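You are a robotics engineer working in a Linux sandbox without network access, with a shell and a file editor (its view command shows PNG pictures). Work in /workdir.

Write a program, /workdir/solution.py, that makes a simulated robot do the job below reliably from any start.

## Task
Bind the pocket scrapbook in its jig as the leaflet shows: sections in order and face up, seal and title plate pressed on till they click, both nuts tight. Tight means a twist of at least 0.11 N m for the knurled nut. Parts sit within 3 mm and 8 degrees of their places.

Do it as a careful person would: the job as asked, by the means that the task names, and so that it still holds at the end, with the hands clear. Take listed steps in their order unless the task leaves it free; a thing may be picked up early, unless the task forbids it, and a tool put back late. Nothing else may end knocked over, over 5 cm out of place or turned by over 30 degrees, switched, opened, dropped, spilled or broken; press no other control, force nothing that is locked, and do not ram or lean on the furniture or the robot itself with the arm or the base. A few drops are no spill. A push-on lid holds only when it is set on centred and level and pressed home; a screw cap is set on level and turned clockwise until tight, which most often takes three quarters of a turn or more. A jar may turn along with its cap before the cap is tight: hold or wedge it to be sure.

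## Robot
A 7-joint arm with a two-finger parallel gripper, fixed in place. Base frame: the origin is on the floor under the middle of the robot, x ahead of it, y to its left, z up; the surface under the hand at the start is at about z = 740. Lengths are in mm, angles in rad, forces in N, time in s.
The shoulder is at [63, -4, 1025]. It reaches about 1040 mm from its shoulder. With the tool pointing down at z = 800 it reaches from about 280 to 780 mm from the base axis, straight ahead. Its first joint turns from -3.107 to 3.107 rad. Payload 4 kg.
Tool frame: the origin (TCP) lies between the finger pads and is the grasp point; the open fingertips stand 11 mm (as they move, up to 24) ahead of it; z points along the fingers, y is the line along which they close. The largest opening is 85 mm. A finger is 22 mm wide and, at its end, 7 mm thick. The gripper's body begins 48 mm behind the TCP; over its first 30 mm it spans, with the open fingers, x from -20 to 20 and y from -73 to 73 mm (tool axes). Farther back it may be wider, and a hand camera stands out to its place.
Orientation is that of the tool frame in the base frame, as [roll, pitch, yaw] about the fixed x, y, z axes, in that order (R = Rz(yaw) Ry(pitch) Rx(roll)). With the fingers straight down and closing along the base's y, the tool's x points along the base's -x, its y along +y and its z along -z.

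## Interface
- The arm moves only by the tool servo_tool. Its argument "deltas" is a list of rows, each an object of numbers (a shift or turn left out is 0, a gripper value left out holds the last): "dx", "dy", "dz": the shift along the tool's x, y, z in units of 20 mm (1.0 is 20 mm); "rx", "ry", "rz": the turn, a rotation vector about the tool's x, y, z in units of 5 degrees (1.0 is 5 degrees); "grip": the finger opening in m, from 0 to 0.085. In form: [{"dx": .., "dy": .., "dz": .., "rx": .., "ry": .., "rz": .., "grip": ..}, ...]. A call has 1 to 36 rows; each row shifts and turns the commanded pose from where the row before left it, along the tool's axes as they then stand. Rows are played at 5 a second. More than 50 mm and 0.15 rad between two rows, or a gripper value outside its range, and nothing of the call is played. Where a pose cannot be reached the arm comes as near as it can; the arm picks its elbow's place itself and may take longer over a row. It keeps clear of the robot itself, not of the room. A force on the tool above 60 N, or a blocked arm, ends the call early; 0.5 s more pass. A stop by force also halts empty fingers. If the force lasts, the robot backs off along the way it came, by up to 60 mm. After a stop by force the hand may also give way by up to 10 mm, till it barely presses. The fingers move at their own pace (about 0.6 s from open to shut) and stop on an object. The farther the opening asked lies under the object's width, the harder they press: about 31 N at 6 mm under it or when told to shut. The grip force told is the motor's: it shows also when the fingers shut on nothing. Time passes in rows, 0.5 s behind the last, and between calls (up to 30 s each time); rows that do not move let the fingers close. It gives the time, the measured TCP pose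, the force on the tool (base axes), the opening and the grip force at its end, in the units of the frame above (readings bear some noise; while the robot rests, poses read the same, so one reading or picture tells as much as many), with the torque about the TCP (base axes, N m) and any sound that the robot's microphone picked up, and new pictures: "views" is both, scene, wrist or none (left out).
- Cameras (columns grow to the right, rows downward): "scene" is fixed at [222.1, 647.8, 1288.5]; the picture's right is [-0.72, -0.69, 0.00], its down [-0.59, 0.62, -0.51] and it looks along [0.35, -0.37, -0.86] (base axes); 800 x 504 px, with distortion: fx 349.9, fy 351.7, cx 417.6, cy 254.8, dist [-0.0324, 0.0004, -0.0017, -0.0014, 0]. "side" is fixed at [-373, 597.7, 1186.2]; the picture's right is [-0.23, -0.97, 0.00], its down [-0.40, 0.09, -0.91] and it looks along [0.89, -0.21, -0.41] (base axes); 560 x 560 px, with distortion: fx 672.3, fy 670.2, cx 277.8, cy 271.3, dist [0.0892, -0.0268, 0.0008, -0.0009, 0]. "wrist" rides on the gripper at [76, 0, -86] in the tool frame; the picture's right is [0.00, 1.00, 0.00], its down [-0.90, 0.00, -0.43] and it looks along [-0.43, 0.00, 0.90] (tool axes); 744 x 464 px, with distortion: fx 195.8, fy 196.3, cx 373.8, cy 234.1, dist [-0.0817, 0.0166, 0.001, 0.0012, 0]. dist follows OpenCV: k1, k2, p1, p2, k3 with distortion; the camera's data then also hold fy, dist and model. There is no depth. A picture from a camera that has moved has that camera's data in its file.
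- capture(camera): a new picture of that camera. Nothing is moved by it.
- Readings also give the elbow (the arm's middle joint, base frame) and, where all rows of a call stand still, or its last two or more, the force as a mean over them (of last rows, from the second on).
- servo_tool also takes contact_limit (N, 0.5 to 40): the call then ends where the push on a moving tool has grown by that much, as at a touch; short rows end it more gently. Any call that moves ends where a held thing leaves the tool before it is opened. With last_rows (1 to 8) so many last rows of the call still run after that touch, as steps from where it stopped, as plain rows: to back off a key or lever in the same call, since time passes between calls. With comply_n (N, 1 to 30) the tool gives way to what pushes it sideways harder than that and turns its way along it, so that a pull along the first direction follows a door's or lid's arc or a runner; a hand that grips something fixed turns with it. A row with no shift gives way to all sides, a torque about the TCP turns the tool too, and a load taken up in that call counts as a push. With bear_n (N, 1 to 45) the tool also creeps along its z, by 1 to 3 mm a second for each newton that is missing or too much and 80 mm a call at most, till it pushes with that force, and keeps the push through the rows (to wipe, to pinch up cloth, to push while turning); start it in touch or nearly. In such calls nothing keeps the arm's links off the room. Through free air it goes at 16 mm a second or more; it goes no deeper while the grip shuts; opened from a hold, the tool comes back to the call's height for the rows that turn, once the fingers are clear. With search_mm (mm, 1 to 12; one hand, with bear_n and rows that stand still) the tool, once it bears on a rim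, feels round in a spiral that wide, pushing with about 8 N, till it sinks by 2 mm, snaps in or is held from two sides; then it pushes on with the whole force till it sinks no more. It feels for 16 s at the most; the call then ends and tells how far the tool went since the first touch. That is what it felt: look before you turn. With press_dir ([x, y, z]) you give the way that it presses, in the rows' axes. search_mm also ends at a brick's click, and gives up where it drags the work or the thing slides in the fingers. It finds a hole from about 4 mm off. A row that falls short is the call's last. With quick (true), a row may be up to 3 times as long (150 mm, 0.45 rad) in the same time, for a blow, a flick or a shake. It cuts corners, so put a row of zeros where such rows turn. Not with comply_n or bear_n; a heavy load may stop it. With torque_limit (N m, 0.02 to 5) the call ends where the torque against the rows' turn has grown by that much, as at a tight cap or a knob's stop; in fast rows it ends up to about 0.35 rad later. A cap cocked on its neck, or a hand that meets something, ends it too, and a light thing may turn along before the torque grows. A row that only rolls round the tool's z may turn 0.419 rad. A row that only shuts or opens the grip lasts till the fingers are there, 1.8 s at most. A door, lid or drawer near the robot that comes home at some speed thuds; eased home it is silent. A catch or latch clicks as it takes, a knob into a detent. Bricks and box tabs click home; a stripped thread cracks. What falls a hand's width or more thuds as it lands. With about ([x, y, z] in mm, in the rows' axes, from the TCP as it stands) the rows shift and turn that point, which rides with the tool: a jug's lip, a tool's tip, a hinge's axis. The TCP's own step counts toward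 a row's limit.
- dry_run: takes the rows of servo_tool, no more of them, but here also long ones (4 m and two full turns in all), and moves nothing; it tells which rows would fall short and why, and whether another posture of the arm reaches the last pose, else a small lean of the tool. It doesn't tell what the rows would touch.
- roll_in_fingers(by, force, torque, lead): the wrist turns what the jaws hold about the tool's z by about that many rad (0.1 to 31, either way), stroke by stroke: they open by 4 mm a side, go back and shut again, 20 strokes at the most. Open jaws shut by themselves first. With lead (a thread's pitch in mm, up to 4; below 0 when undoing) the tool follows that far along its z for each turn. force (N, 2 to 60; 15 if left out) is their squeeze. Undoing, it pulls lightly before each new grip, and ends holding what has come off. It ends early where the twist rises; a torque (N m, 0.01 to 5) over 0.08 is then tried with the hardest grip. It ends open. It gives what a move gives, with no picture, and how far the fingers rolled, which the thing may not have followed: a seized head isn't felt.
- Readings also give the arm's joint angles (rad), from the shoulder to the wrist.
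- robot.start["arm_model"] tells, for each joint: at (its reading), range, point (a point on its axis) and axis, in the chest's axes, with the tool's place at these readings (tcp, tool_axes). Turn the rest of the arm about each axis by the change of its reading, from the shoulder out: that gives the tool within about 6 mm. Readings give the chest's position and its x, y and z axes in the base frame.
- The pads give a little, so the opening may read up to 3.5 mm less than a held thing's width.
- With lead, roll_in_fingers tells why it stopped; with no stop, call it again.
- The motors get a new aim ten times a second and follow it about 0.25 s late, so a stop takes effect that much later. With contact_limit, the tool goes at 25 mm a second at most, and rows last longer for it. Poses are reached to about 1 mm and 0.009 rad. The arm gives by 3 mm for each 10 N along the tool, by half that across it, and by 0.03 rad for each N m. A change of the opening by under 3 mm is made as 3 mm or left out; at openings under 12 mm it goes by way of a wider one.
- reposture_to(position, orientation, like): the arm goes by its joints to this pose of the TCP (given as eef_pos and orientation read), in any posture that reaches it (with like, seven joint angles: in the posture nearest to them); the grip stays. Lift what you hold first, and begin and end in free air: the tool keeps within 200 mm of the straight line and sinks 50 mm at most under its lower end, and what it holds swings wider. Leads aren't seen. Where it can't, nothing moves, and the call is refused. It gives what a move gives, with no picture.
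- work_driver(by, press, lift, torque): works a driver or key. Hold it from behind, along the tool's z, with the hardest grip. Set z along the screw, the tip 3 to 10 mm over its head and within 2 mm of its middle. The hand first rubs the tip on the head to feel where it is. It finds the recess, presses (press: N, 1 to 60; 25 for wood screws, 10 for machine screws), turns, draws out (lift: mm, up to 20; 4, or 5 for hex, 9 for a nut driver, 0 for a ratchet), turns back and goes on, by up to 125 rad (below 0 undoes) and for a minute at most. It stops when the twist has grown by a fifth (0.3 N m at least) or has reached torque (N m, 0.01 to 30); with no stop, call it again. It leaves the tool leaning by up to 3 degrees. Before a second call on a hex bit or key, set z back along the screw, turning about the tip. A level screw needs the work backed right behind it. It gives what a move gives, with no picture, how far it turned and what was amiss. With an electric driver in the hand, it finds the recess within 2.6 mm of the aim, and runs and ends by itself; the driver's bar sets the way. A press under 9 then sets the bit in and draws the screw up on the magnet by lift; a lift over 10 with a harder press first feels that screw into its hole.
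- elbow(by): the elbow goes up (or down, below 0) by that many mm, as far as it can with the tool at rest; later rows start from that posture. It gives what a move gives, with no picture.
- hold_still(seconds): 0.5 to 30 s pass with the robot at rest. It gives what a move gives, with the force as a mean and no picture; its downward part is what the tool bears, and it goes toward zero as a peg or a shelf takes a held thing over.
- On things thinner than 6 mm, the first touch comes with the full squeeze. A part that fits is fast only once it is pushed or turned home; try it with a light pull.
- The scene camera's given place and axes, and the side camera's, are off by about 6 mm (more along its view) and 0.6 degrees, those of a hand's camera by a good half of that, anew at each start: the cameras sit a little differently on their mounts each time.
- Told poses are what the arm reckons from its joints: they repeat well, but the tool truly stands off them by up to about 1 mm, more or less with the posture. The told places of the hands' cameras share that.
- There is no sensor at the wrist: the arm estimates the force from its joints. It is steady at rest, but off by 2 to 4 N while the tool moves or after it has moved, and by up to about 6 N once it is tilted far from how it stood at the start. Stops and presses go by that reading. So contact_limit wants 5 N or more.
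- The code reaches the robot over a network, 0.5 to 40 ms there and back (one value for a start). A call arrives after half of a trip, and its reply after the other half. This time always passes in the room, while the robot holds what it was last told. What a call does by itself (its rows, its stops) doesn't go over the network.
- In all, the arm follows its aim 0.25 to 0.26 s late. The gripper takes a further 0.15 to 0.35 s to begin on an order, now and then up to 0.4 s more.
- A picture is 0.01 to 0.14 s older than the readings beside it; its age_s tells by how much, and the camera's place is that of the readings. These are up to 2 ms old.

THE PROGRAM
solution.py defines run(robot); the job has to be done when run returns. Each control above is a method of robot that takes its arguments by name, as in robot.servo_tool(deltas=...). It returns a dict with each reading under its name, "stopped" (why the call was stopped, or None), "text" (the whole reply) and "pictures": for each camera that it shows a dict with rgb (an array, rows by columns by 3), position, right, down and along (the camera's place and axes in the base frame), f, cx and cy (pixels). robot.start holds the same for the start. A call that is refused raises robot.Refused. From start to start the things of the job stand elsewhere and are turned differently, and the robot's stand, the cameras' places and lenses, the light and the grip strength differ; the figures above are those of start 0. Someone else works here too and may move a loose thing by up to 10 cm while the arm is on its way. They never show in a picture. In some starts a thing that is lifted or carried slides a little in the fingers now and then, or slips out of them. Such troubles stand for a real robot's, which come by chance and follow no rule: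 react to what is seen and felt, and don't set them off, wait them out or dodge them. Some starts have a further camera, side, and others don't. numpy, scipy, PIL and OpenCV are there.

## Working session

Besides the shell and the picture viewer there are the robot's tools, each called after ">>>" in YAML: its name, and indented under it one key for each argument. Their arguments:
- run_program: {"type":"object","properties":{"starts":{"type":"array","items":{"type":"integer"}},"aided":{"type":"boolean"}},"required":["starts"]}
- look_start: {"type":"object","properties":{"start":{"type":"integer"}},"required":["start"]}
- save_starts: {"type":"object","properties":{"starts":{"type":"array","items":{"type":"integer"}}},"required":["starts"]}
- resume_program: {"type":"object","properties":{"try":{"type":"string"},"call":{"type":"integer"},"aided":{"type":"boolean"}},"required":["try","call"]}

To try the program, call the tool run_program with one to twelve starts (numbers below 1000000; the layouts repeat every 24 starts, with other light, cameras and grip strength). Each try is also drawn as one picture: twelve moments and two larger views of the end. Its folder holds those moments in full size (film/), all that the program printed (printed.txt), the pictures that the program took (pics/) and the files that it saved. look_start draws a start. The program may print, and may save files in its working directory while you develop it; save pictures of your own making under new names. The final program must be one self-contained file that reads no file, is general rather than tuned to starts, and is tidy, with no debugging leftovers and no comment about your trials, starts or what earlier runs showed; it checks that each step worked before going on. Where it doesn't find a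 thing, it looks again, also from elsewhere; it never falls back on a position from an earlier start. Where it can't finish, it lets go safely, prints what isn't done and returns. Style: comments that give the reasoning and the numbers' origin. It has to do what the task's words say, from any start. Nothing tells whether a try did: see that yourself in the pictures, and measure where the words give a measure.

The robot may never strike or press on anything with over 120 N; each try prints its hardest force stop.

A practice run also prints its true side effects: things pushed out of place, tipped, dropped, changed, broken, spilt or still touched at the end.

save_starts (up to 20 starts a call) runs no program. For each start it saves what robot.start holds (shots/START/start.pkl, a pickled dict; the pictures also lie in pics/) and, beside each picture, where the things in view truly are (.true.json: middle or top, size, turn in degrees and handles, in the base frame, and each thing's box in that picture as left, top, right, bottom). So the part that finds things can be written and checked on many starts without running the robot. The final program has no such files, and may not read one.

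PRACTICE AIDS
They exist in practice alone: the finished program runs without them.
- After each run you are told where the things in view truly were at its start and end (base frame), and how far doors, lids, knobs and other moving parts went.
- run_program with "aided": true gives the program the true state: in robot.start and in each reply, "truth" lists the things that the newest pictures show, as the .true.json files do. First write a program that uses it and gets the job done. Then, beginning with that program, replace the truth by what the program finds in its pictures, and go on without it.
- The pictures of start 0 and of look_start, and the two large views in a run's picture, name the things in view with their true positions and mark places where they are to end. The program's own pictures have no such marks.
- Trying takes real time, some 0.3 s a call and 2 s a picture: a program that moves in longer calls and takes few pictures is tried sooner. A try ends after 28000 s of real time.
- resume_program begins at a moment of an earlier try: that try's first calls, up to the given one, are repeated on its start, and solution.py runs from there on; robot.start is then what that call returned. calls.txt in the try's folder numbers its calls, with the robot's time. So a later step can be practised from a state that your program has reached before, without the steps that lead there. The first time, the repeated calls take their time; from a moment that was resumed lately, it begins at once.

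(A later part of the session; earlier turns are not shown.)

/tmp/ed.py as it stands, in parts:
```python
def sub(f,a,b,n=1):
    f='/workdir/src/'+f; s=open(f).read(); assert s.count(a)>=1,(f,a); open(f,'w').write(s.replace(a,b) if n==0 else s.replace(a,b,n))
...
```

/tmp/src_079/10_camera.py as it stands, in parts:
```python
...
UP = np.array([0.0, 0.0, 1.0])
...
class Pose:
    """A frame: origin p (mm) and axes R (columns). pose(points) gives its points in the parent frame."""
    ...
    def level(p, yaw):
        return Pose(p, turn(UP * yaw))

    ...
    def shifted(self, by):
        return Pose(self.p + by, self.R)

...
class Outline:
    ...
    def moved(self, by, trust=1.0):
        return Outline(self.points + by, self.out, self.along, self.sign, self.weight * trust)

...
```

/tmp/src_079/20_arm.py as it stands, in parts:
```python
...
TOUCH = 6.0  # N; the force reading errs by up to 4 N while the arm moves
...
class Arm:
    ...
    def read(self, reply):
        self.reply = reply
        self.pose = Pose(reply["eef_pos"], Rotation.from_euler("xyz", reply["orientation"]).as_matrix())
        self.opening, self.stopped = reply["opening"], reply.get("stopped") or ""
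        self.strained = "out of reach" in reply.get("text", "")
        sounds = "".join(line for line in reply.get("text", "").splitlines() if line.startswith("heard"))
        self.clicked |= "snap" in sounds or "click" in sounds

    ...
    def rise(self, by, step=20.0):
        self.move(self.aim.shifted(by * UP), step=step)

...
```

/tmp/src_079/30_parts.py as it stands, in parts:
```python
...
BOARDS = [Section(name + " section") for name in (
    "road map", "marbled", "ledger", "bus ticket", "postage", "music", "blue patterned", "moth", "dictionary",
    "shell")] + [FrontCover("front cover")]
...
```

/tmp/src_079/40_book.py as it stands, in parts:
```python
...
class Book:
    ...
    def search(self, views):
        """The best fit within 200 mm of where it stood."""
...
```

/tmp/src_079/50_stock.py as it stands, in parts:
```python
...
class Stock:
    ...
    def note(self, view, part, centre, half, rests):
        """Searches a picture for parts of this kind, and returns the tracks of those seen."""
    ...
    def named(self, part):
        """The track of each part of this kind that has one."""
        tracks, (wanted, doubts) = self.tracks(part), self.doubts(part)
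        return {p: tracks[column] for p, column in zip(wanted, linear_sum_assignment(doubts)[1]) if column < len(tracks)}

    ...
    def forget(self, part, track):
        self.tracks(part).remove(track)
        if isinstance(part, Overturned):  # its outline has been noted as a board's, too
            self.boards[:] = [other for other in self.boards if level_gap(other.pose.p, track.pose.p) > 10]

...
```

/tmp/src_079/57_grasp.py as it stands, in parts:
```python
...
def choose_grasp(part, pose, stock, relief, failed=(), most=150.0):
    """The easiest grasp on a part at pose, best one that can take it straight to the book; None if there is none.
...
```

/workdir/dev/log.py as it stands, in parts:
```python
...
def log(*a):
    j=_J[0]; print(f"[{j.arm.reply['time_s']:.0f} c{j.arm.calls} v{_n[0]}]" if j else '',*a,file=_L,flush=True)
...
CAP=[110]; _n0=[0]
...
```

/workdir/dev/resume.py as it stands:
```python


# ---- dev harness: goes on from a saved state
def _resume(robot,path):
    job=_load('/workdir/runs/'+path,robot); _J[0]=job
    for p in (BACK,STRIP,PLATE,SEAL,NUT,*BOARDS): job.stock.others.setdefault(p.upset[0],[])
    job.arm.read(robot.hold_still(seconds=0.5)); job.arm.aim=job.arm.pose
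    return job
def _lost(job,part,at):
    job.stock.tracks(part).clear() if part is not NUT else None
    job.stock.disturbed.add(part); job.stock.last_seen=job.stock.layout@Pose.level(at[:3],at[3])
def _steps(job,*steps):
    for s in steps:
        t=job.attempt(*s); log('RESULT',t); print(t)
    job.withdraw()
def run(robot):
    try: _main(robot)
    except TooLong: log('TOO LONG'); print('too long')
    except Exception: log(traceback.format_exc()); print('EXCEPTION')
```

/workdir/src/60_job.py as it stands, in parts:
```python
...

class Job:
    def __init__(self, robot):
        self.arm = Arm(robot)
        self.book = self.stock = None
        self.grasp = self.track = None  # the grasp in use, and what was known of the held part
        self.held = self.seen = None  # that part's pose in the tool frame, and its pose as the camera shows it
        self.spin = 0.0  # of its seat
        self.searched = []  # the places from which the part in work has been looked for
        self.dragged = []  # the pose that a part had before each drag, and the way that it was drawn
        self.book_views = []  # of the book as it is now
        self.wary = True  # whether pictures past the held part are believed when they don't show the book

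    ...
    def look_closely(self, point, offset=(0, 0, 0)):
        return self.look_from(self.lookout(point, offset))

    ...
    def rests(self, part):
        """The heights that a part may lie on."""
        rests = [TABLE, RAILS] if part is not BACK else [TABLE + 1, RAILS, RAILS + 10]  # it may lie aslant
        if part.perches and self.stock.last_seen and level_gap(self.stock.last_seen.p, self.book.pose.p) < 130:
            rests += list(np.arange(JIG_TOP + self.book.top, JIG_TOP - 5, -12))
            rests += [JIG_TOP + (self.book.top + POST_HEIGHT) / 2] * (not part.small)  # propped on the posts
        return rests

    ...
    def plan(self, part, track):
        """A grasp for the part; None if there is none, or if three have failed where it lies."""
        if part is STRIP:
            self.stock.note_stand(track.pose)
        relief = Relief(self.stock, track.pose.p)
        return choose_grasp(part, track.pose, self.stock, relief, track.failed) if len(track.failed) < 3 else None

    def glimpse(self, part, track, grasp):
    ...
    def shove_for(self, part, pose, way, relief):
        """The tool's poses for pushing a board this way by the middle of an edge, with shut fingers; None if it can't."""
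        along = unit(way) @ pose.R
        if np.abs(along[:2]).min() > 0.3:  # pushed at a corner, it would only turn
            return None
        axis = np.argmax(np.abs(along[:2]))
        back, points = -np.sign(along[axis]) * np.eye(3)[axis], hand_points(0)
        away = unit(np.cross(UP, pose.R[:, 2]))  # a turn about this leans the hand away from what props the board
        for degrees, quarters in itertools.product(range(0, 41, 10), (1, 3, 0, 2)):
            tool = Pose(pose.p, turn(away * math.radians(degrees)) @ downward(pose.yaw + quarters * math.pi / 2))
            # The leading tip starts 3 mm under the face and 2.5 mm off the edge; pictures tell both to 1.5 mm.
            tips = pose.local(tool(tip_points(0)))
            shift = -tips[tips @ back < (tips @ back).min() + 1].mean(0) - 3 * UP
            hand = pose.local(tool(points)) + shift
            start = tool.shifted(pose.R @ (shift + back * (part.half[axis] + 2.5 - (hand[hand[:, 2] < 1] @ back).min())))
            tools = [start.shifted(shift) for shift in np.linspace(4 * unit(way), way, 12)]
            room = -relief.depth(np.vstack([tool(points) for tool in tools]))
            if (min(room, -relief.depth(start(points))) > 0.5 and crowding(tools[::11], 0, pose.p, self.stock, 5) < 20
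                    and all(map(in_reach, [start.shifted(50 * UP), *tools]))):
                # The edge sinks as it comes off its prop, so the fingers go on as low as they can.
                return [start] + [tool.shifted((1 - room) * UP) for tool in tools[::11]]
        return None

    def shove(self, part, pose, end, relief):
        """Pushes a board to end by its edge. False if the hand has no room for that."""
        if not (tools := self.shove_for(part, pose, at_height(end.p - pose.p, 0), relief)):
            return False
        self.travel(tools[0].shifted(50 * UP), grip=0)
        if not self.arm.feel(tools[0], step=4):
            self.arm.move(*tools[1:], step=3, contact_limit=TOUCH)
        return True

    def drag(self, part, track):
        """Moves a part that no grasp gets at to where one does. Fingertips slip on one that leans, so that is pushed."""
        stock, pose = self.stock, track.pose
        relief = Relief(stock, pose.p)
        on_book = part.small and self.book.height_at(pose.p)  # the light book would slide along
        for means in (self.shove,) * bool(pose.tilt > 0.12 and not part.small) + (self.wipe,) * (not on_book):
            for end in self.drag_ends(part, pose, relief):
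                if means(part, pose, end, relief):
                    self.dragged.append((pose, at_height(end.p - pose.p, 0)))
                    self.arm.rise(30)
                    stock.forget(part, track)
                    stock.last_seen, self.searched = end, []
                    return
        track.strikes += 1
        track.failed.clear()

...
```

```bash
cd /workdir && sed -n 1,200p src/50_stock.py
```

```text
# ---------------------------------------------------------------- the loose parts on the table

# What is known to be free, in the jig's frame: the table goes on some way beyond the racks at either side, and
# the leaflet leans back from about 170 mm behind the jig.
RACKS_END, FREE_SIDE, FREE_FRONT, FREE_BACK = 330.0, 410.0, -185.0, 170.0
RACK_SLOTS = box_corners((-88, 0, 88), (-70, 70), (0,))  # each row lies on two rails, 39 mm off its middle


def table_colour(view, jig):
    """The bare table's colour, which stands for the light and the camera's colour cast."""
    rgb, seen, _ = view.plan(Pose(at_height(jig.p, TABLE), jig.R), (380, 170), 2.0)
    rgb = cv2.GaussianBlur(rgb, (0, 0), 1)
    rough = cv2.GaussianBlur(np.abs(cv2.Laplacian(rgb.mean(-1), cv2.CV_32F)), (0, 0), 2)
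    high, low = rgb.max(-1), rgb.min(-1)
    return np.median(rgb[seen & (high < 235) & (low > 0.68 * high) & (rough < np.percentile(rough[seen], 40))], 0)


def looks(view, pose, table):
    """What tells the boards apart, and how far this picture can be trusted with it (0 to 1).

    Pale paper burns out in full light, so only the shadiest third of the margin and of the page is used.
    """
    rgb, seen, points = view.plan(pose, (24, 49), 1.0)
    x, y, _ = np.moveaxis(pose.local(points), -1, 0)
    margin, page = seen & (x < -13) & (np.abs(np.abs(y) - 35) > 6), seen & (x > -8)
    if margin.sum() < 150 or page.sum() < 600:
        return np.zeros(len(LOOKS_SPREAD)), 0.0
    colour = np.log((np.clip(rgb, 0, 255) + 8) / (table + 8)).astype(np.float32)

    def blurred(region, mm):
        mask = np.repeat(region[..., None], 3, -1).astype(np.float32)
        return cv2.GaussianBlur(colour * mask, (0, 0), mm) / (cv2.GaussianBlur(mask, (0, 0), mm) + 1e-6)

    def shadiest(region, mm):
        light = blurred(region, mm).mean(-1)
        return region & (light <= np.percentile(light[region], 35))

    shady_margin, shady_page = shadiest(margin, 2), shadiest(page, 10)
    paper = np.median(colour[shady_margin], 0)
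    printing = (colour - blurred(page, 4))[shady_page]
    strength = np.sqrt((printing ** 2).mean()) + 0.002
    ink, hues = printing.mean(1) / strength, (printing[:, ::2] - printing[:, 1:2]) / strength
    features = np.r_[paper[::2] - paper[1], paper.mean(), hues.std(0), ink @ hues / len(ink),
                     (ink ** 3).mean() / (ink.std() + 0.01) ** 3, math.log(strength)]
    white = (rgb[shady_page].min(-1) > 240).mean()
    clipped = np.mean([(rgb[region].max(-1) > 250).mean() for region in (shady_margin, shady_page)])
    near = min(1.0, 200 / np.linalg.norm(view.camera.p - pose.p))
    return features, (1 - white) * (1 - 0.7 * clipped) * near ** 2


# Each board's looks run from the first row, in shade, to the second, in glare. Columns: the paper's red and blue
# against its green, and its lightness; how much the print varies in red and blue; how these go with its darkness;
# how sparse the print is, and how strong. All but the sparseness stem from logarithms of the colours.
LOOKS = np.array([
    [(0.06, 0.03, -0.26, 0.43, 0.18, -0.07, -0.05, -1.02, -2.29),  # road map
     (0.03, 0.10, 0.47, 0.96, 0.30, -0.23, -0.17, -2.08, -3.33)],
    [(1.06, -0.37, -0.68, 0.72, 0.29, -0.62, 0.24, -0.42, -1.33),  # marbled
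     (0.44, -0.11, 0.09, 0.73, 0.38, -0.60, 0.30, -0.82, -2.38)],
    [(-0.26, -0.26, -0.61, 0.58, 0.33, -0.15, 0.24, -1.69, -2.67),  # ledger
     (-0.20, -0.11, 0.33, 1.33, 0.14, -0.81, 0.05, -2.02, -3.23)],
    [(0.23, -1.25, -0.38, 0.13, 0.71, -0.10, 0.51, -1.33, -1.73),  # bus ticket
     (-0.03, -0.08, 0.40, 0.35, 0.47, -0.26, 0.42, -1.44, -2.48)],
    [(0.29, 0.41, -0.78, 0.53, 0.42, 0.10, -0.27, -0.18, -1.76),  # postage
     (0.17, 0.33, 0.34, 0.68, 0.42, 0.51, -0.33, -1.29, -1.90)],
    [(0.12, -0.16, 0.01, 0.08, 0.17, -0.05, 0.13, -3.75, -2.52),  # music
     (0.01, 0.09, 0.38, 0.28, 0.82, -0.22, 0.63, -2.80, -2.00)],
    [(-0.48, 0.27, -0.39, 0.52, 0.25, 0.42, -0.17, -1.10, -2.00),  # blue patterned
     (-0.30, 0.13, 0.40, 1.21, 0.20, 0.85, -0.12, -1.63, -3.08)],
    [(0.56, -0.92, -0.38, 0.59, 1.26, -0.15, 0.36, -3.59, -1.84),  # moth
     (0.08, -0.20, 0.25, 0.32, 0.61, -0.20, 0.21, -3.68, -2.05)],
    [(0.10, -0.06, -1.06, 0.21, 0.26, -0.05, 0.10, -1.58, -2.54),  # dictionary
     (0.05, 0.05, 0.20, 0.11, 0.12, -0.02, 0.01, -2.17, -3.06)],
    [(0.44, 0.11, -0.12, 0.42, 0.46, -0.12, 0.28, -2.86, -2.40),  # shell
     (0.02, 0.11, 0.44, 0.57, 0.53, -0.49, 0.38, -3.09, -2.84)],
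    [(-0.23, -0.10, -1.27, 0.12, 0.23, -0.05, 0.20, -0.85, -1.58),  # front cover
     (-0.20, -0.08, -0.78, 0.21, 0.67, -0.19, 0.55, -1.17, -1.42)],
])
LOOKS_SPREAD = np.array((0.04, 0.05, 0.29, 0.06, 0.08, 0.05, 0.06, 0.51, 0.34))


def misfit(features):
    """For each board, how unlike it these looks are. One stray feature counts for little."""
    offset, span = (features - LOOKS[:, 0]) / LOOKS_SPREAD, (LOOKS[:, 1] - LOOKS[:, 0]) / LOOKS_SPREAD
    glare = np.clip((offset * span).sum(-1) / (span ** 2).sum(-1), -0.15, 1.15)
    return 3 * np.log1p((offset - glare[:, None] * span) ** 2 / 5).sum(-1)


MOST_DOUBT = 25.0  # true sightings stay under 20
CLEAR_LEAD = 12.0  # of a naming over the next best; good pictures give 15 to 60


class Track:
    """A thing seen on the table, and what all its pictures say."""

    def __init__(self, pose):
        self.pose, self.quality = pose, 0.0
        self.strikes = 0  # close looks and grips that didn't bear it out
        self.failed = []  # tool poses and openings with which it wasn't seen or couldn't be taken
        # Until a picture shows its print, it is a poor likeness of every board.
        self.misfits, self.weight = np.full(len(BOARDS), 1.2), 0.1

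    def learn(self, features, weight):
        # The best pictures count far more than the many from afar.
        self.misfits, self.weight = self.misfits + weight ** 2 * misfit(features), self.weight + weight ** 2

    def doubt(self, part):
        doubt = 20 * (1 - self.quality) + 5 * self.strikes
        if part in BOARDS:  # what it is more like some other board counts twice
            doubt += (2 * self.misfits[BOARDS.index(part)] - self.misfits.min()) / self.weight
        return doubt


class Stock:
    """The parts that still lie about. The boards share one list, and are told apart all together."""

    def __init__(self, book, table):
        self.book, self.table = book, table
        self.layout = book.pose  # where the jig stood at first, which tells where the table is free
        self.boards = []
        self.others = {form: [] for part in (BACK, PLATE, SEAL, STRIP, NUT, *BOARDS) for form in (part, *part.upset)
                       if form not in BOARDS}
        self.last_seen = None  # the last pose of the part in work, if it is no longer where it was laid out
        self.disturbed = set()  # parts that the jaws have closed on, or that were sought in vain
        self.bare = []  # free points of the table
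        self.racks = []
        self.tray, self.stand = [], []  # the tops of the emblems' tray and of the strip's stand, once these are seen

    def tracks(self, part):
        return self.others.get(part, self.boards)

    def note(self, view, part, centre, half, rests):
        """Searches a picture for parts of this kind, and returns the tracks of those seen."""
        seen, eye = [], view.camera.p
        aimed_at = [track for track in self.tracks(part) if level_gap(track.pose.p, centre) < 10]
        fits = part.sightings(view, centre, half, rests, [track.pose for track in aimed_at], bool(self.last_seen))
        for fit in part.distinct([fit for fit in fits if self.possible(part, fit.pose, eye)], eye):
            features, weight = looks(view, fit.pose, self.table) if part in BOARDS else (None, 0.0)

            def same(track):
                contrary = weight and weight * (misfit(features)[track.misfits.argmin()] - misfit(features).min())
                return (level_gap(track.pose.p, fit.pose.p) < part.spacing and track not in seen
                        and (alike(track.pose, fit.pose, 6, 0.1) or contrary < 4))

            track = next(filter(same, self.tracks(part)), None)
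            if track is None:
                if self.off_table(view, part, fit.pose):
                    continue
                track = Track(self.last_seen or self.layout)
                self.tracks(part).append(track)
            if track in aimed_at or fit.quality > track.quality:
                track.pose, track.quality = part.nearest(fit.pose, track.pose), max(track.quality, fit.quality)
            if weight:
                track.learn(features, weight * fit.quality)
            seen.append(track)
        return seen

    def possible(self, part, pose, eye):
        """Only the book is high enough to prop a part up steeply, or far over the racks. A small part lies on it or not."""
        if isinstance(part, Overturned):  # from afar, a faint print passes for none, and so does the gap beside it
            for board, track in self.named(BOARDS[0]).items():
                gap = level_gap(pose.along_sight(eye, track.pose.p[2]).p, track.pose.p)
                if part not in board.upset and gap < (10 if pose.p[2] > track.pose.p[2] + 2 else 50):
                    return False
        prop = self.book.height_at(pose.p, 2 if part.small else max(part.half))
        if part.small:
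            highest = max(prop, RAILS) + part.thick + 8
        else:
            highest = JIG_TOP + POST_HEIGHT + 15 if prop else RAILS + 25
        return (TABLE - 5 < pose.p[2] < highest and pose.tilt < (1.3 if prop else 0.45)
                and not self.book.explains(part, pose, eye))

    def doubts(self, part):
        """The wanted parts of this kind, and a row of doubts for each: about every track, then about having none."""
        wanted = [board for board in BOARDS if board not in self.book.layers] if part in BOARDS else [part]
        rows = [[track.doubt(p) for track in self.tracks(part)] + [MOST_DOUBT] * len(wanted) for p in wanted]
        return wanted, np.array(rows, ndmin=2)

    def named(self, part):
        """The track of each part of this kind that has one."""
        tracks, (wanted, doubts) = self.tracks(part), self.doubts(part)
        return {p: tracks[column] for p, column in zip(wanted, linear_sum_assignment(doubts)[1]) if column < len(tracks)}

    def unclear(self):
        """The tracks that would get other names, or lose theirs, at little cost."""
        doubts, tracks = self.doubts(BOARDS[0])[1], set()
        rows, columns = linear_sum_assignment(doubts)
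        for row, column in zip(rows, columns):
            changed = doubts.copy()
            changed[row, column if column < len(self.boards) else slice(len(self.boards), None)] = 1e3
            others = linear_sum_assignment(changed)[1]
            if changed[rows, others].sum() - doubts[rows, columns].sum() < CLEAR_LEAD or column >= len(self.boards):
                tracks.update(columns[columns != others], others[columns != others])
        return [track for k, track in enumerate(self.boards) if k in tracks]

    def likeliest(self, part):
        """The form in which the part most likely lies, and its track; None if it has none."""
        found = [(form, track) for form in (part, *part.upset) if (track := self.named(form).get(form))]
        rarity = 10 if part in BOARDS else 5  # a board seldom turns over as it falls
```

```bash
cd /workdir && cat > /tmp/e5.py <<'EOF'
import sys; sys.path.insert(0,'/tmp')
from ed import *
sub('60_job.py','''        return choose_grasp(part, track.pose, self.stock, relief, track.failed) if len(track.failed) < 3 else None
''','''        grasp = choose_grasp(part, track.pose, self.stock, relief, track.failed) if len(track.failed) < 3 else None
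        # The pads ride up over a leaning board that they barely reach, so that is tried only if it can't be moved.
        poor = grasp and leaning(part, track.pose) and grasp.cover < 3.0 and not track.strikes
        return None if poor else grasp
''')
sub('60_job.py','''        """A grasp for the part; None if there is none, or if three have failed where it lies."""
''','''        """A grasp for the part; None if there is no good one, or if three have failed where it lies."""
''')
sub('60_job.py','''(self.shove,) * bool(pose.tilt > 0.12 and not part.small)''','''(self.shove,) * leaning(part, pose)''')
sub('60_job.py','''

class Job:
''','''

def leaning(part, pose):
    """Whether a board or the strip is propped up by more than the fingers' friction can drag it against."""
    return bool(pose.tilt > 0.15 and not part.small)


class Job:
''')
sub('60_job.py','''                # The edge sinks as it comes off its prop, so the fingers go on as low as they can.
                return [start] + [tool.shifted((1 - room) * UP) for tool in tools[::11]]
''','''                # The edge sinks as it comes off its prop, so the fingers go on nearly as low as they can.
                return [start] + [tool.shifted(-0.75 * room * UP) for tool in tools[::11]]
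''')
sub('60_job.py','''step=3, contact_limit=TOUCH)
        return True
''','''step=3, contact_limit=2 * TOUCH)
        return True
''')
sub('60_job.py','''                    self.arm.rise(30)
                    stock.forget(part, track)
                    stock.last_seen, self.searched = end, []
                    return
''','''                    self.arm.rise(30)
                    stock.forget(part, track)
                    stock.last_seen, self.searched = end, []
                    stock.note(self.look_closely(end.p), part, end.p, 130, self.rests(part))
                    return
''')
EOF
python /tmp/e5.py; sed -n 200,280p src/50_stock.py; grep -n "upset = \|^class .*Part)\|^class .*(" src/30_parts.py
```

```text
        rarity = 10 if part in BOARDS else 5  # a board seldom turns over as it falls
        return min(found, key=lambda pair: pair[1].doubt(pair[0]) + rarity * (pair[0] is not part), default=None)

    def lying(self):
        """All parts that are known to lie about, with their tracks."""
        loose = [part for part in (BACK, PLATE, SEAL, STRIP) if part not in self.book.layers + self.book.emblems]
        pairs = [*self.named(BOARDS[0]).items(), *filter(None, map(self.likeliest, loose)),
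                 *((form, track) for form in (NUT, *NUT.upset) for track in self.tracks(form))]
        return [(part, track) for part, track in pairs if track.strikes < 2]

    def blocks(self, without):
        """The tops of the racks, stands and parts, as poses and half sizes, but for the part seen at one place."""
        floors = [(rack.at_height(RACK_FLOOR), (122, 123)) for rack in self.racks]
        rails = [(rack.at_height(RAILS) @ Pose((0, y, 0)), (120, 4)) for rack in self.racks for y in (-109, -31, 31, 109)]
        parts = [(track.pose, part.half) for part, track in self.lying() if level_gap(track.pose.p, without) > 8]
        return floors + rails + self.tray + self.stand + parts

    def put(self, part, track, pose):
        track.pose, track.strikes, track.failed = pose, 0, []
        self.tracks(part).append(track)

    def forget(self, part, track):
        self.tracks(part).remove(track)
        if isinstance(part, Overturned):  # its outline has been noted as a board's, too
            self.boards[:] = [other for other in self.boards if level_gap(other.pose.p, track.pose.p) > 10]

    def start_over(self, part):
        """Drops the tracks that were given up, so that a new search judges those places afresh."""
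        self.disturbed.add(part)
        for form in (part, *part.upset):
            self.tracks(form)[:] = [track for track in self.tracks(form) if track.strikes < 2]

    def note_tray(self, plate):
        """A title plate that lies as it was laid out tells where the tray is. The seal is on it, the same way up."""
        if not self.last_seen and abs(plate.p[2] - PLATE.thick - RAILS) < 1.5:
            self.others[SEAL] = [Track(plate @ Pose((-64, 0, SEAL.thick - PLATE.thick)))]
            self.tray = [((plate @ Pose((-32, 0, 0))).at_height(TRAY), (50, 23))]

    def note_stand(self, strip):
        """The strip is laid out across the two rails of its stand, which are wider than itself."""
        if STRIP not in self.disturbed and STRIP.resting(strip) == RAILS + STRIP.thick:
            top = Pose.level(at_height(strip.p, RAILS), strip.yaw)
            self.stand = [(top.at_height(RACK_FLOOR), (15, 27)), *((top @ Pose((0, y, 0)), (15, 4)) for y in (-23, 23))]

    def note_racks(self):
        """Each of the two racks stands where its slots suit the most boards."""
        points, self.racks = np.array([track.pose.p for track in self.named(BOARDS[0]).values()]), []
        while len(points) >= 3:
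            racks = [Pose.level(point, self.layout.yaw + yaw) @ Pose(-slot)
                     for point, slot, yaw in itertools.product(points, RACK_SLOTS, np.arange(-0.9, 0.9, 0.01))]
            gaps = np.array([np.linalg.norm((rack(RACK_SLOTS)[:, None] - points)[..., :2], axis=-1).min(0) for rack in racks])
            chosen = np.minimum(gaps, 8).sum(1).argmin()
            if (gaps[chosen] < 8).sum() < 3:
                return
            self.racks.append(racks[chosen])
            points = points[gaps[chosen] >= 8]

    def table_top(self, view, centre, half):
        """Points at the table's height round centre, and how far (mm) each lies inside the bare table."""
        plan = Plan(view, at_height(centre, TABLE), half, 2.0)
        hue = np.log(cv2.GaussianBlur(np.maximum(plan.rgb, 0), (0, 0), 1.5) + 8) - np.log(self.table + 8)
        bare = plan.seen & (plan.steepness < 0.05) & (np.ptp(hue, axis=-1) < 0.2)
        room = plan.step * cv2.distanceTransform(np.pad(bare, 1).astype(np.uint8), cv2.DIST_L2, 5)[1:-1, 1:-1]
        # The leaflet, a wall and the floor are as plain as the table, but don't join up with what lies round the racks.
        patches = cv2.connectedComponents((room > 3).astype(np.uint8))[1]
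        x, y, _ = np.moveaxis(self.layout.local(plan.points), -1, 0)
        round_racks = (room > 3) & (np.abs(x) < RACKS_END) & (FREE_FRONT + 35 < y) & (y < FREE_BACK)
        return plan.points, room * np.isin(patches, patches[round_racks])

    def note_bare(self, view):
        """Notes points of the table, between the racks' front and back, with room for a board."""
        points, room = (grid[::10, ::10] for grid in self.table_top(view, view.camera.p, 480))
        self.bare += [point for point in points[room > 64] if np.all(np.abs(self.layout.local(point)[:2]) < (560, 130))]

    def off_table(self, view, part, pose):
        """Whether this is on the leaflet or beyond the table's edge: so far out, a real part has the table round it."""
        if FREE_FRONT < self.layout.local(pose.p)[1] < FREE_BACK:
            return False
        foot = pose.along_sight(view.camera.p, TABLE).p
        points, room = self.table_top(view, foot, 300)
        return (room[np.abs(np.linalg.norm(points - foot, axis=-1) - max(part.half) - 13) < 8] > 0).mean() < 0.25
78:    upset = ()  # its form when it has fallen the wrong way up
231:class Section(Part):
266:class FrontCover(Section):
276:class BackCover(Part):
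313:class Strip(Part):
338:class Emblem(Part):
349:class Plate(Emblem):
398:class Seal(Emblem):
453:class Nut(Part):
476:class TippedNut(Part):
504:class StripOnEdge(Part):
542:class FaceDown(Part):
567:class Overturned(Section):
580:class FallenBack(Part):
611:BACK.upset, STRIP.upset, NUT.upset = (FallenBack(),), (StripOnEdge(),), (TippedNut(),)
612:PLATE.upset = (FaceDown(PLATE, lambda margin: rectangle(np.add(PLATE.half, margin), piece=4, trim=1), PLATE.twins),)
613:SEAL.upset = (FaceDown(SEAL, lambda margin: circle((0, 0, 0), SEAL.half[0] + margin, 16), NUT.spins),)
619:    each.upset = (Overturned(each),)
```

```bash
cd /workdir && cat > /tmp/e6.py <<'EOF'
import sys; sys.path.insert(0,'/tmp')
from ed import *
sub('60_job.py','''    return bool(pose.tilt > 0.15 and not part.small)''','''    return isinstance(part, (Section, Strip)) and bool(pose.tilt > 0.15)''')
EOF
python /tmp/e6.py; cat > /tmp/m.py <<'EOF'
def _main(robot):
    CAP[0]=45; t=robot.start['time_s']
    run,call,part,at=('079_start308',227,BOARDS[5],(-75,-30,20)) if t<400 else ('055_start250',260,BOARDS[3],(-65,30,20))
    job=_resume(robot,f'{run}/state{call}.pkl'); st=job.stock; st.__dict__.setdefault('stand',[])
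    t=st.named(part).get(part); st.forget(part,t); st.disturbed.add(part)
    st.last_seen=st.layout@Pose.level(at,0)
    _steps(job,(job.thread,part))
EOF
bash dev/build.sh dev/log.py dev/resume.py /tmp/m.py; grep -B12 "^\[519 c337" runs/055_start250/log.txt | cut -c1-160; sed -n 334,340p runs/055_start250/calls.txt
```

```text
2931 solution.py
[464 c312 v107]   note bus ticket section [('(-65.3,30.5,756.2 y-179.8 t24.1)', 0.92), ('(-212.6,19.8,755.3 y2.0 t0.8)', 0.94), ('(-300.9,19.4,756.1 y-1.0 t0.7)
[470 c314 v108]   note bus ticket section [('(130.6,50.7,754.9 y2.7 t0.3)', 0.95), ('(-212.6,19.8,755.3 y2.0 t0.8)', 0.94)]
[475 c316 v109]   note bus ticket section [('(130.6,50.7,754.9 y2.7 t0.3)', 0.95)]
[480 c318 v110]   note bus ticket section [('(130.6,50.7,754.9 y2.7 t0.3)', 0.95), ('(306.7,52.7,755.1 y-1.3 t0.3)', 0.92), ('(256.1,52.1,745.0 y-0.5 t3.5)', 0.
[486 c320 v111]   note bus ticket section [('(306.7,52.7,755.1 y-1.3 t0.3)', 0.92), ('(130.6,50.7,754.9 y2.7 t0.3)', 0.95), ('(182.7,51.5,753.9 y-176.9 t4.7)', 
[486 c320 v111] SETBACK the bus ticket section is not in sight
[486 c320 v111]  recover NoneType (294.5,0.4,862.9 y90.1 t0.1) 0.0
[496 c326 v113]   bookfit 2 [-0.09  0.23] -0.0 sup 0.69 shown 0.99
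[498 c328 v114]   note bus ticket section [('(-212.6,19.8,755.3 y2.0 t0.8)', 0.94), ('(-300.9,19.4,756.1 y-1.0 t0.7)', 0.87)]
[503 c330 v115]   note bus ticket section [('(-212.6,19.8,755.3 y2.0 t0.8)', 0.94), ('(-212.2,-120.2,755.8 y0.6 t0.1)', 0.94), ('(-300.9,19.4,756.1 y-1.0 t0.7)'
[508 c332 v116]   note bus ticket section [('(-65.1,30.5,756.1 y-179.8 t24.4)', 0.93), ('(-212.6,19.8,755.3 y2.0 t0.8)', 0.94), ('(-300.9,19.4,756.1 y-1.0 t0.7)
[515 c335 v117]   note bus ticket section [('(-65.2,30.2,755.1 y-179.9 t24.3)', 0.93)]
[519 c337 v118]   locate q 0.86 (-65.2,30.2,755.0 y-179.8 t25.9) from (-65.2,30.2,755.1 y-179.9 t24.3)
[519 c337 v118]  DRAG bus ticket section (-65.2,30.2,755.0 y-179.8 t25.9)
334 514.9 s servo_tool
335 514.9 s capture
336 518.7 s servo_tool
337 518.7 s capture
338 523.1 s servo_tool
339 525.6 s servo_tool
340 528.8 s servo_tool
```

>>> resume_program:
  try: "079_start308"
  call: 247

```text
start 308: the program ran to its end; ended at 504 s after 82 calls; force stops 0; side effects: none; picture: runs/081_start308/film.png
truly, at the start (base frame, mm): binding jig middle [375.0, 470.0, 751.0], turned 0.0 degrees; back cover middle [211.0, 329.0, 783.0], turned 150.0 degrees; road map section middle [583.0, 479.0, 753.0], turned 11.0 degrees; marbled section middle [28.0, 356.0, 753.0], turned 4.0 degrees; ledger section middle [615.0, 342.0, 753.0], turned 15.0 degrees; bus ticket section middle [197.0, 505.0, 753.0], turned 2.0 degrees; postage section middle [668.0, 499.0, 753.0], turned 11.0 degrees; music section middle [116.0, 361.0, 753.0], turned 4.0 degrees; blue patterned section middle [497.0, 458.0, 753.0], turned 15.0 degrees; moth section middle [21.0, 496.0, 753.0], turned 2.0 degrees; dictionary section middle [700.0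, 363.0, 753.0], turned 11.0 degrees; shell section middle [109.0, 501.0, 753.0], turned 4.0 degrees; front cover middle [529.0, 322.0, 753.0], turned 13.0 degrees; brass spine strip middle [430.0, 615.0, 752.0], turned 63.0 degrees; bee seal medallion middle [309.0, 325.0, 754.0], turned 16.0 degrees; title plate middle [371.0, 343.0, 753.0], turned 16.0 degrees
truly, at the end (base frame, mm): binding jig middle [375.0, 470.0, 751.0], turned 0.0 degrees; back cover middle [376.0, 470.0, 790.0], turned 0.0 degrees; road map section middle [375.0, 470.0, 763.0], turned 0.0 degrees; marbled section middle [376.0, 470.0, 768.0], turned 0.0 degrees; ledger section middle [376.0, 470.0, 772.0], turned 0.0 degrees; bus ticket section middle [375.0, 470.0, 776.0], turned 0.0 degrees; postage section middle [376.0, 469.0, 781.0], turned 0.0 degrees; music section middle [376.0, 470.0, 785.0], turned 0.0 degrees; blue patterned section middle [497.0, 458.0, 753.0], turned 15.0 degrees; moth section middle [20.0, 503.0, 753.0], turned 2.0 degrees; dictionary section middle [701.0, 363.0, 753.0], turned 11.0 degrees; shell section middle [108.0, 509.0, 753.0], turned 4.0 degrees; front cover middle [529.0, 322.0, 753.0], turned 13.0 degrees; brass spine strip middle [430.0, 615.0, 752.0], turned 63.0 degrees; bee seal medallion middle [309.0, 325.0, 754.0], turned 16.0 degrees; title plate middle [371.0, 343.0, 753.0], turned 16.0 degrees
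None
```

```bash
cd /workdir && cut -c1-190 runs/081_start308/log.txt | head -70
```

```text
[355 c228 v0] == thread music section cpu 0
[359 c232 v2]   bookfit 2 [ 0.2  -0.14] -0.1 sup 0.78 shown 0.99
[363 c234 v3]   note music section [('(121.4,-11.1,755.6 y15.4 t0.9)', 0.94)]
[368 c236 v4]   note music section [('(325.2,-106.8,754.8 y11.4 t1.0)', 0.92)]
[373 c238 v5]   note music section [('(-266.7,30.9,754.7 y4.1 t0.5)', 0.97), ('(122.8,-11.3,755.4 y15.4 t0.2)', 0.96), ('(-72.8,-30.8,754.1 y0.1 t21.1)', 0.9), ('(-188.2,-35.2,762.3 y-87.1 t
[373 c238 v5]   note overturned music section [('(-188.2,-35.2,762.3 y-87.1 t4.3)', 0.64)]
[384 c240 v6]   note music section [('(-73.0,-30.6,754.3 y0.1 t20.9)', 0.9), ('(-188.2,-35.2,762.3 y-87.1 t4.3)', 0.64)]
[390 c242 v7]   note overturned music section [('(-193.2,-36.2,759.6 y-87.0 t0.3)', 0.64)]
[394 c244 v8]   locate q 0.56 (-193.1,-36.5,758.4 y-87.1 t7.8) from (-193.2,-36.2,759.6 y-87.0 t0.3)
[397 c245 v8]  grasp music section (-193.1,-36.5,758.4 y-87.1 t7.8) side 90 lean [0. 0.] roll -71 cover 2.3 open 68 at [0. 0.] doubt 19.2
[400 c247 v8]   feel reach_down True above goal 6.7 side [-0.27 -0.7 ] F [-2.5, -0.9, -1.5]
[401 c248 v8]   reach_down True (-193.1,-36.5,758.4 y-87.1 t7.8) over goal -1.7
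[402 c249 v8]   grip 44 44.3 [-1.9, 0.2, -1.3]
[403 c250 v8]   grip 68 68.5 [-1.4, 0.0, -3.3]
[413 c254 v9]   note overturned music section []
[420 c257 v10]   note music section [('(-72.9,-30.6,754.0 y0.0 t21.0)', 0.9)]
[424 c259 v11]   locate q 0.95 (-72.9,-30.7,754.5 y-0.1 t21.0) from (-72.9,-30.6,754.0 y0.0 t21.0)
[424 c259 v11]  DRAG music section (-72.9,-30.7,754.5 y-0.1 t21.0)
[430 c261 v11]   feel shove False above goal -0.0 side [-0.12  0.42] F [-1.9, -0.7, -0.2]
[433 c262 v11]   shoved [-25.   0. -10.] (-70.5,-30.5,784.6 y90.2 t19.9) [-1.1, -0.2, -3.6]
[436 c266 v12]   note music section [('(-77.7,-30.4,744.4 y0.2 t0.8)', 0.88), ('(-188.2,-35.2,762.3 y-87.1 t4.3)', 0.64)]
[443 c268 v13]   note music section [('(-77.3,-30.4,744.5 y0.4 t0.7)', 0.88), ('(-116.9,-30.8,743.5 y-174.7 t15.8)', 0.59)]
[446 c270 v14]   locate q 0.92 (-77.4,-30.6,744.7 y0.2 t0.0) from (-77.3,-30.4,744.5 y0.4 t0.7)
[446 c270 v14]  DRAG music section (-77.4,-30.6,744.7 y0.2 t0.0)
[454 c273 v14]   feel wipe True above goal 12.3 side [ 0.13 -0.72] F [-0.9, -2.2, -1.2]
[456 c274 v14]   wiped [-25.    -0.05   0.  ] (-95.2,-26.1,771.1 y61.4 t20.8) [6.5, -0.7, 7.6]
[462 c279 v15]   note music section [('(-91.5,-28.9,744.8 y0.1 t0.3)', 0.89), ('(-188.2,-35.2,762.3 y-87.1 t4.3)', 0.64)]
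[468 c281 v16]   note music section [('(-91.6,-28.7,744.8 y0.2 t0.5)', 0.93)]
[472 c283 v17]   locate q 0.92 (-91.6,-28.8,744.8 y0.1 t0.0) from (-91.6,-28.7,744.8 y0.2 t0.5)
[473 c284 v17]  grasp music section (-91.6,-28.8,744.8 y0.1 t0.0) side 90 lean [0. 0.] roll 27 cover 4.3 open 59 at [0. 0.] doubt 15.7
[476 c286 v17]   feel reach_down True above goal 7.8 side [-0.93  0.45] F [-1.3, -0.2, -0.2]
[477 c287 v17]   reach_down True (-91.6,-28.8,744.8 y0.1 t0.0) over goal -0.1
[478 c288 v17]   grip 44 53.9 [0.8, -0.3, -1.3]
[478 c289 v18]   hold [-0.45  0.64 -0.13] [0.42 0.26 0.08] sup 0.94 0.94 op 53.9
[480 c291 v19]   bookfit 1 [ 0.42 -0.07] -0.2 sup 0.83 shown 0.72
[488 c294 v20]   hold [-0.45  0.64 -0.13] [0.42 0.26 0.08] sup 0.84 0.94 op 53.9
[488 c294 v20]   bookfit 1 [0.01 0.13] 0.5 sup 0.83 shown 0.08
[497 c301 v20]   feel slide_on False above goal 0.3 side [ 0.26 -0.44] F [-2.0, 0.1, -0.5]
[497 c302 v21]   hold [-0.45  0.64 -0.13] [0.42 0.26 0.08] sup 0.84 0.85 op 53.9
[497 c302 v21]   bookfit 1 [-0.21 -0.  ] 0.1 sup 0.77 shown 0.11
[499 c303 v21]   feel slide_on False above goal -0.2 side [-0.04  0.36] F [0.1, -1.3, -0.7]
[503 c308 v23]   on_book [0.41 0.12 0.6 ] [-0.32  0.4  -0.17] sup 0.84 q 0.75
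[503 c308 v23] RESULT None
```

>>> resume_program:
  try: "055_start250"
  call: 337

```text
start 250: the program ran to its end; ended at 520 s after 1 calls; force stops 0; side effects: none; picture: runs/082_start250/film.png
truly, at the start (base frame, mm): binding jig middle [562.0, 244.0, 751.0], turned -45.0 degrees; back cover middle [251.0, 477.0, 772.0], turned 146.0 degrees; road map section middle [753.0, 126.0, 753.0], turned -46.0 degrees; marbled section middle [264.0, 372.0, 753.0], turned -44.0 degrees; ledger section middle [655.0, 26.0, 753.0], turned -42.0 degrees; bus ticket section middle [488.0, 346.0, 753.0], turned -46.0 degrees; postage section middle [815.0, 64.0, 753.0], turned -46.0 degrees; music section middle [327.0, 310.0, 753.0], turned -44.0 degrees; blue patterned section middle [690.0, 187.0, 753.0], turned -42.0 degrees; moth section middle [363.0, 471.0, 753.0], turned -46.0 degrees; dictionary section middle [717.0, -36.0, 753.0], turned -46.0 degrees; shell section middle [426.0, 409.0, 753.0], turned -44.0 degrees; front cover middle [592.0, 87.0, 753.0], turned -44.0 degrees; brass spine strip middle [693.0, 338.0, 752.0], turned 60.0 degrees; bee seal medallion middle [429.0, 176.0, 754.0], turned -37.0 degrees; title plate middle [480.0, 138.0, 753.0], turned -37.0 degrees
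truly, at the end (base frame, mm): binding jig middle [562.0, 244.0, 751.0], turned -45.0 degrees; back cover middle [563.0, 244.0, 790.0], turned -45.0 degrees; road map section middle [562.0, 244.0, 763.0], turned -45.0 degrees; marbled section middle [563.0, 244.0, 768.0], turned -45.0 degrees; ledger section middle [562.0, 244.0, 772.0], turned -45.0 degrees; bus ticket section middle [538.0, 311.0, 754.0], turned 135.0 degrees; postage section middle [815.0, 64.0, 753.0], turned -46.0 degrees; music section middle [327.0, 310.0, 753.0], turned -44.0 degrees; blue patterned section middle [690.0, 187.0, 753.0], turned -42.0 degrees; moth section middle [363.0, 471.0, 753.0], turned -46.0 degrees; dictionary section middle [717.0, -36.0, 753.0], turned -46.0 degrees; shell section middle [426.0, 409.0, 753.0], turned -43.0 degrees; front cover middle [592.0, 87.0, 753.0], turned -44.0 degrees; brass spine strip middle [693.0, 338.0, 752.0], turned 60.0 degrees; bee seal medallion middle [429.0, 176.0, 754.0], turned -37.0 degrees; title plate middle [480.0, 138.0, 753.0], turned -37.0 degrees
EXCEPTION
```

```bash
cd /workdir && tail -12 runs/082_start250/log.txt | cut -c1-200; python - <<'EOF'
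import re,glob,collections
good=[];bad=[]
for f in sorted(glob.glob('/workdir/runs/0[4-8]*_start*/log.txt')):
    L=open(f).read().splitlines(); q=None; name=None
    for l in L:
        m=re.search(r'locate q ([\d.]+)',l)
        if m: q=float(m.group(1))
        m=re.search(r' grasp (.*?) \(',l)
        if m: name=m.group(1); gq=q; gl=l
        m=re.search(r'  grip (\d+) ([\d.]+)',l)
        if m and name and ('section' in name or 'front' in name):
            (good if float(m.group(2))>float(m.group(1))+6 else bad).append((gq,f.split('/')[3],gl[:90])); name=None
good.sort(); print(len(good)); 
for g in good[:14]: print(g)
print('bad'); 
for g in sorted(bad)[:16]: print(g)
EOF
```

```text
[520 c261 v0] Traceback (most recent call last):
  File "solution.py", line 2922, in run
    try: _main(robot)
         ~~~~~^^^^^^^
  File "solution.py", line 2929, in _main
    t=st.named(part).get(part); st.forget(part,t); st.disturbed.add(part)
                                ~~~~~~~~~^^^^^^^^
  File "solution.py", line 1586, in forget
    self.tracks(part).remove(track)
    ~~~~~~~~~~~~~~~~~~~~~~~~^^^^^^^
ValueError: list.remove(x): x not in list

931
(0.61, '055_start248', '[225 c155 v55]  grasp marbled section (-326.9,-100.8,755.3 y-6.5 t0.0) side 90 lean [0. 0.')
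(0.62, '060_start269', '[279 c198 v68]  grasp marbled section (-358.9,-63.3,755.6 y2.2 t0.0) side 90 lean [0. 0.] ')
(0.62, '079_start299', '[219 c141 v54]  grasp marbled section (-282.1,-179.5,754.6 y3.5 t4.1) side 90 lean [0. 0.]')
(0.63, '074_start290', '[650 c449 v132]  grasp dictionary section (287.7,-44.1,755.1 y13.6 t0.0) side 90 lean [-4.')
(0.64, '074_start286', '[187 c124 v52]  grasp marbled section (-291.3,-115.9,754.5 y4.2 t3.9) side 90 lean [0. 0.]')
(0.65, '053_start228', '[176 c111 v46]  grasp marbled section (-349.6,-134.2,755.3 y-2.9 t0.0) side 90 lean [0. 0.')
(0.66, '055_start245', '[212 c145 v51]  grasp marbled section (-360.3,-58.0,755.2 y2.4 t0.0) side 90 lean [0. 0.] ')
(0.66, '070_start275', '[214 c144 v57]  grasp marbled section (-281.6,-180.3,755.8 y3.3 t0.1) side 90 lean [0. 0.]')
(0.66, '074_start286', '[392 c291 v103]  grasp moth section (-298.8,23.5,755.3 y2.0 t0.0) side 90 lean [0. 0.] rol')
(0.67, '053_start236', '[181 c120 v48]  grasp marbled section (-347.1,-113.0,754.7 y4.0 t4.1) side 90 lean [0. 0.]')
(0.67, '053_start239', '[184 c121 v48]  grasp marbled section (-308.8,-114.4,755.3 y-5.1 t0.0) side 90 lean [0. 0.')
(0.67, '055_start248', '[416 c319 v106]  grasp moth section (-308.2,38.2,755.4 y-8.5 t0.1) side 90 lean [0. 0.] ro')
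(0.67, '060_start266', '[225 c148 v51]  grasp marbled section (-354.3,-116.6,755.7 y-7.0 t0.0) side 90 lean [0. 0.')
(0.68, '053_start231', '[205 c137 v57]  grasp marbled section (-299.5,-106.4,755.8 y4.1 t0.0) side 90 lean [0. 0.]')
bad
(0.51, '079_start300', '[511 c321 v115]  grasp moth section (-188.0,-76.2,756.0 y-93.8 t3.4) side 90 lean [0. 0.] ')
(0.51, '079_start300', '[562 c348 v123]  grasp moth section (-314.6,-63.5,755.0 y-93.6 t0.0) side 90 lean [0. 0.] ')
(0.51, '079_start300', '[620 c378 v132]  grasp moth section (-314.1,-63.5,755.0 y-93.5 t0.0) side 90 lean [0. 0.] ')
(0.52, '079_start300', '[641 c393 v135]  grasp moth section (-314.1,-63.1,757.5 y-93.7 t0.3) side 90 lean [0. 0.] ')
(0.56, '081_start308', '[397 c245 v8]  grasp music section (-193.1,-36.5,758.4 y-87.1 t7.8) side 90 lean [0. 0.] r')
(0.77, '074_start290', '[927 c598 v172]  grasp front cover (72.6,-87.7,752.6 y-7.7 t20.4) side 90 lean [-13.   0.]')
(0.77, '074_start290', '[960 c613 v175]  grasp front cover (78.0,-89.2,742.9 y-3.8 t0.0) side 90 lean [0. 0.] roll')
(0.82, '055_start250', '[598 c381 v127]  grasp bus ticket section (-71.0,29.5,754.4 y-179.9 t21.2) side -90 lean [')
(0.82, '074_start290', '[907 c586 v170]  grasp front cover (68.9,-87.6,752.6 y-6.7 t23.1) side 90 lean [-19.   3.]')
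(0.83, '055_start250', '[794 c479 v149]  grasp bus ticket section (-73.4,43.7,754.6 y-178.1 t21.4) side -90 lean [')
(0.88, '079_start308', '[396 c260 v94]  grasp music section (-73.0,-30.3,755.0 y0.0 t21.4) side 90 lean [0. 0.] ro')
(0.88, '079_start308', '[980 c594 v174]  grasp music section (-75.4,24.4,753.9 y-0.1 t19.8) side 90 lean [0. 0.] r')
(0.89, '055_start250', '[688 c421 v137]  grasp bus ticket section (-67.2,30.0,755.1 y180.0 t23.4) side -90 lean [ ')
(0.89, '080_start308', '[508 c311 v23]  grasp music section (-74.1,-24.3,754.4 y0.1 t21.0) side 90 lean [0. 0.] ro')
(0.9, '079_start308', '[1027 c622 v181]  grasp music section (-76.0,24.5,754.1 y-0.0 t20.3) side 90 lean [0. 0.] ')
(0.91, '080_start308', '[525 c324 v25]  grasp music section (-74.0,-24.2,754.5 y0.0 t21.8) side 90 lean [0. 0.] ro')
```

```bash
cd /workdir && sed -n 567,579p src/30_parts.py; sed -n 127,225p src/30_parts.py; grep -h "note overturned .* \[(" runs/0[3-8]*/log.txt | grep -oE "\('\([^)]*\)', [0-9.]+\)" | awk '{print $NF}' | tr -d ')' | sort -n | uniq -c | tr '\n' ' '
```

```text
class Overturned(Section):
    """A board that shows its plain back."""

    lean, perches = FaceDown.lean, False

    def __init__(self, board):
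        super().__init__(f"overturned {board.name}")
        self.half, self.thick, self.width, self.flat = board.half, board.thick, board.width, board.flat

    def likeness(self, view, pose):
        return super().likeness(view, pose) * ramp(np.fmin(self.printing(view, pose), 1), 0.03, 0.017)


        fit.quality = fit.outlined * max(self.likeness(view, fit.pose) for view in views)
        return fit

    def match(self, views, guess):
        return best(self.fit(views, guess.spun(flip), FLAT if self.small else LYING) for flip in self.flips)

    def hinged(self, pose):
        """Poses that keep one edge where pose has it, and swing the opposite one up or down."""
        for axis, angles in ((0, self.tipping_rolls), (1, (0.15, 0.3, 0.45))):
            for way, angle in itertools.product((-1, 1), either_way(*angles)[1:]):
                edge = way * self.half[axis] * heading(axis * math.pi / 2)
                yield pose @ swing(edge, angle * heading((1 - axis) * math.pi / 2))

    def aslant(self, views, pose):
        """The best fit of a part that leans on something, from a level pose that has caught some of its edges."""
        return best(self.fit(views, guess.spun(flip), ASKEW) for guess in self.hinged(pose) for flip in self.flips)

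    def distinct(self, fits, eye):
        """The best fit in each direction from the eye, best first."""
        kept = []
        for fit in sorted(fits, key=lambda fit: -fit.quality):
            if all(level_gap(fit.pose.along_sight(eye, k.pose.p[2]).p, k.pose.p) > self.spacing for k in kept):
                kept.append(fit)
        return kept

    def sightings(self, view, centre, half, rests, known, fallen):
        """Fits of this part in a square of the picture. rests are heights it may lie on, known are earlier poses."""
        fits = [familiar(self.fit([view], pose, FLAT if self.small else LYING)) for pose in known]
        for rest in rests:
            plan = Plan(self.tint(view), at_height(centre, rest + self.thick), half, self.step)
            guesses = plan.matches(self.flat, self.yaws, 0.3, self.spacing)
            fits += [self.match([view], guess) for guess in guesses]
        if fallen and not self.small:
            doubtful = [fit for fit in self.distinct(fits, view.camera.p) if fit.quality < 0.75]
            nearest = sorted(doubtful, key=lambda fit: level_gap(fit.pose.p, centre) / 300 - fit.quality)
            fits += [self.aslant([view], fit.pose) for fit in nearest[:4]]
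        return [fit for fit in fits if fit.quality > self.least + 0.25 * fit.pose.tilt]  # a free tilt fits more things

    def nearest(self, pose, other):
        """Of the poses that look the same as pose, the one turned most like other."""
        return min((pose.spun(turned) for turned in self.twins), key=lambda p: abs(wrap(p.yaw - other.yaw)))

    def centred(self, view, pose):
        return pose

    def resting(self, pose):
        """The height of its top, if it lies about flat on one of its usual rests."""
        flat = pose.tilt < np.interp(sum(self.half), (40, 80), (0.1, 0.04))  # the smaller, the less sure its tilt
        tops = [rest + self.thick for rest, within in self.rests if flat and abs(pose.p[2] - self.thick - rest) < within]
        return tops[0] if tops else None

    def locate(self, views, guess):
        """The full pose from two pictures, the first from about straight above."""
        tilts = [0.12 if reach > 20 else 0.03 for reach in self.half[::-1]]  # a short side shows no tilt
        sigma, eye = (4, 4, 4, *tilts, 0.1), views[0].camera.p
        if self.small:
            above = self.centred(views[0], self.fit(views[:1], guess, FLAT).pose)
            heights = np.arange(max(above.p[2] - 14, TABLE + self.thick), above.p[2] + 15)
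            z = max(heights, key=lambda z: self.fit(views[1:], above.along_sight(eye, z), UNMOVED, (1.5,)).quality)
            fit = self.fit(views, above.along_sight(eye, z), sigma, (2, 1.5))
            z = self.resting(fit.pose) or max(fit.pose.p[2], TABLE + self.thick)
            fit.pose = Pose.level(above.along_sight(eye, z).p, fit.pose.yaw)
            return familiar(fit)
        guesses = [guess.along_sight(eye, guess.p[2] + rise) for rise in (-3, 0, 3)]
        fits = [self.fit(views, guess, sigma, (7, 5, 3, 2, 1.5))] + [self.fit(views, g, sigma, NEARBY) for g in guesses]
        fit = best(map(familiar, fits))
        if fit.quality < 0.6:
            fit = best([fit, self.aslant(views, guess)])
        if self.resting(fit.pose):
            flat = fit.pose.along_sight(eye, self.resting(fit.pose))
            fit = self.fit(views, Pose.level(flat.p, flat.yaw), FLAT, NEARBY)
        return familiar(fit)

    def firmest(self, views, pose, shifts, sigma):
        return max((self.fit(views, pose @ shift, sigma, NEARBY) for shift in shifts), key=lambda fit: fit.support)

    def slips(self, side, pads):
        """How it may move in jaws that hold it at pads: down, along them, or round the line between them."""
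        along, across = heading(side), heading(side + math.pi / 2)
        slips = [Pose(mm * UP) for mm in (0, -3, -6, 3)]
        if self.small:
            return slips
        return slips + [Pose(mm * along) for mm in (-8, -4, 4, 8)] + [swing(pads, a * across) for a in SWINGS]

    def in_jaws(self, view, pose, side, pads):
        """The fit of a part that was held at pose, but may have moved in the jaws."""
        along = np.abs(heading(side)[:2])
        sigma = (0.3, 0.3, 1.5, 0.005, 0.005, 0.02) if self.small else (*(1 + 2 * along), 1, *(0.05 - 0.035 * along), 0.03)
        return self.firmest([view], pose, self.slips(side, pads), sigma)

    def on_book(self, views, seat):
        """The fit of a board at its seat or stuck above it; if it isn't there, that of the board beneath."""
        rises = (0, -self.thick, *range(4, round(JIG_TOP + POST_HEIGHT - seat.p[2]) + 6, 4))
        return self.firmest(views, seat, [Pose(rise * UP) for rise in rises], (1, 1, 1.5, 0.04, 0.06, 0.02))

    def corners(self):
        x, y = self.half
        return box_corners((-x, x), (-y, y), (0, -self.thick))

      1 0.51       1 0.56       3 0.57       1 0.58       4 0.59       9 0.6       6 0.61       1 0.63       3 0.64      15 0.65       2 0.68       7 0.69       1 0.7       2 0.72       2 0.73       1 0.74       1 0.75       1 0.76       6 0.77       4 0.78       2 0.79      10 0.82       4 0.83       8 0.84       6 0.85      15 0.86       5 0.87       3 0.88       3 0.89      13 0.9      15 0.91      13 0.92      14 0.93       4 0.94       8 0.95       2 0.96       6 0.97      12 0.98       1 0.99 
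```

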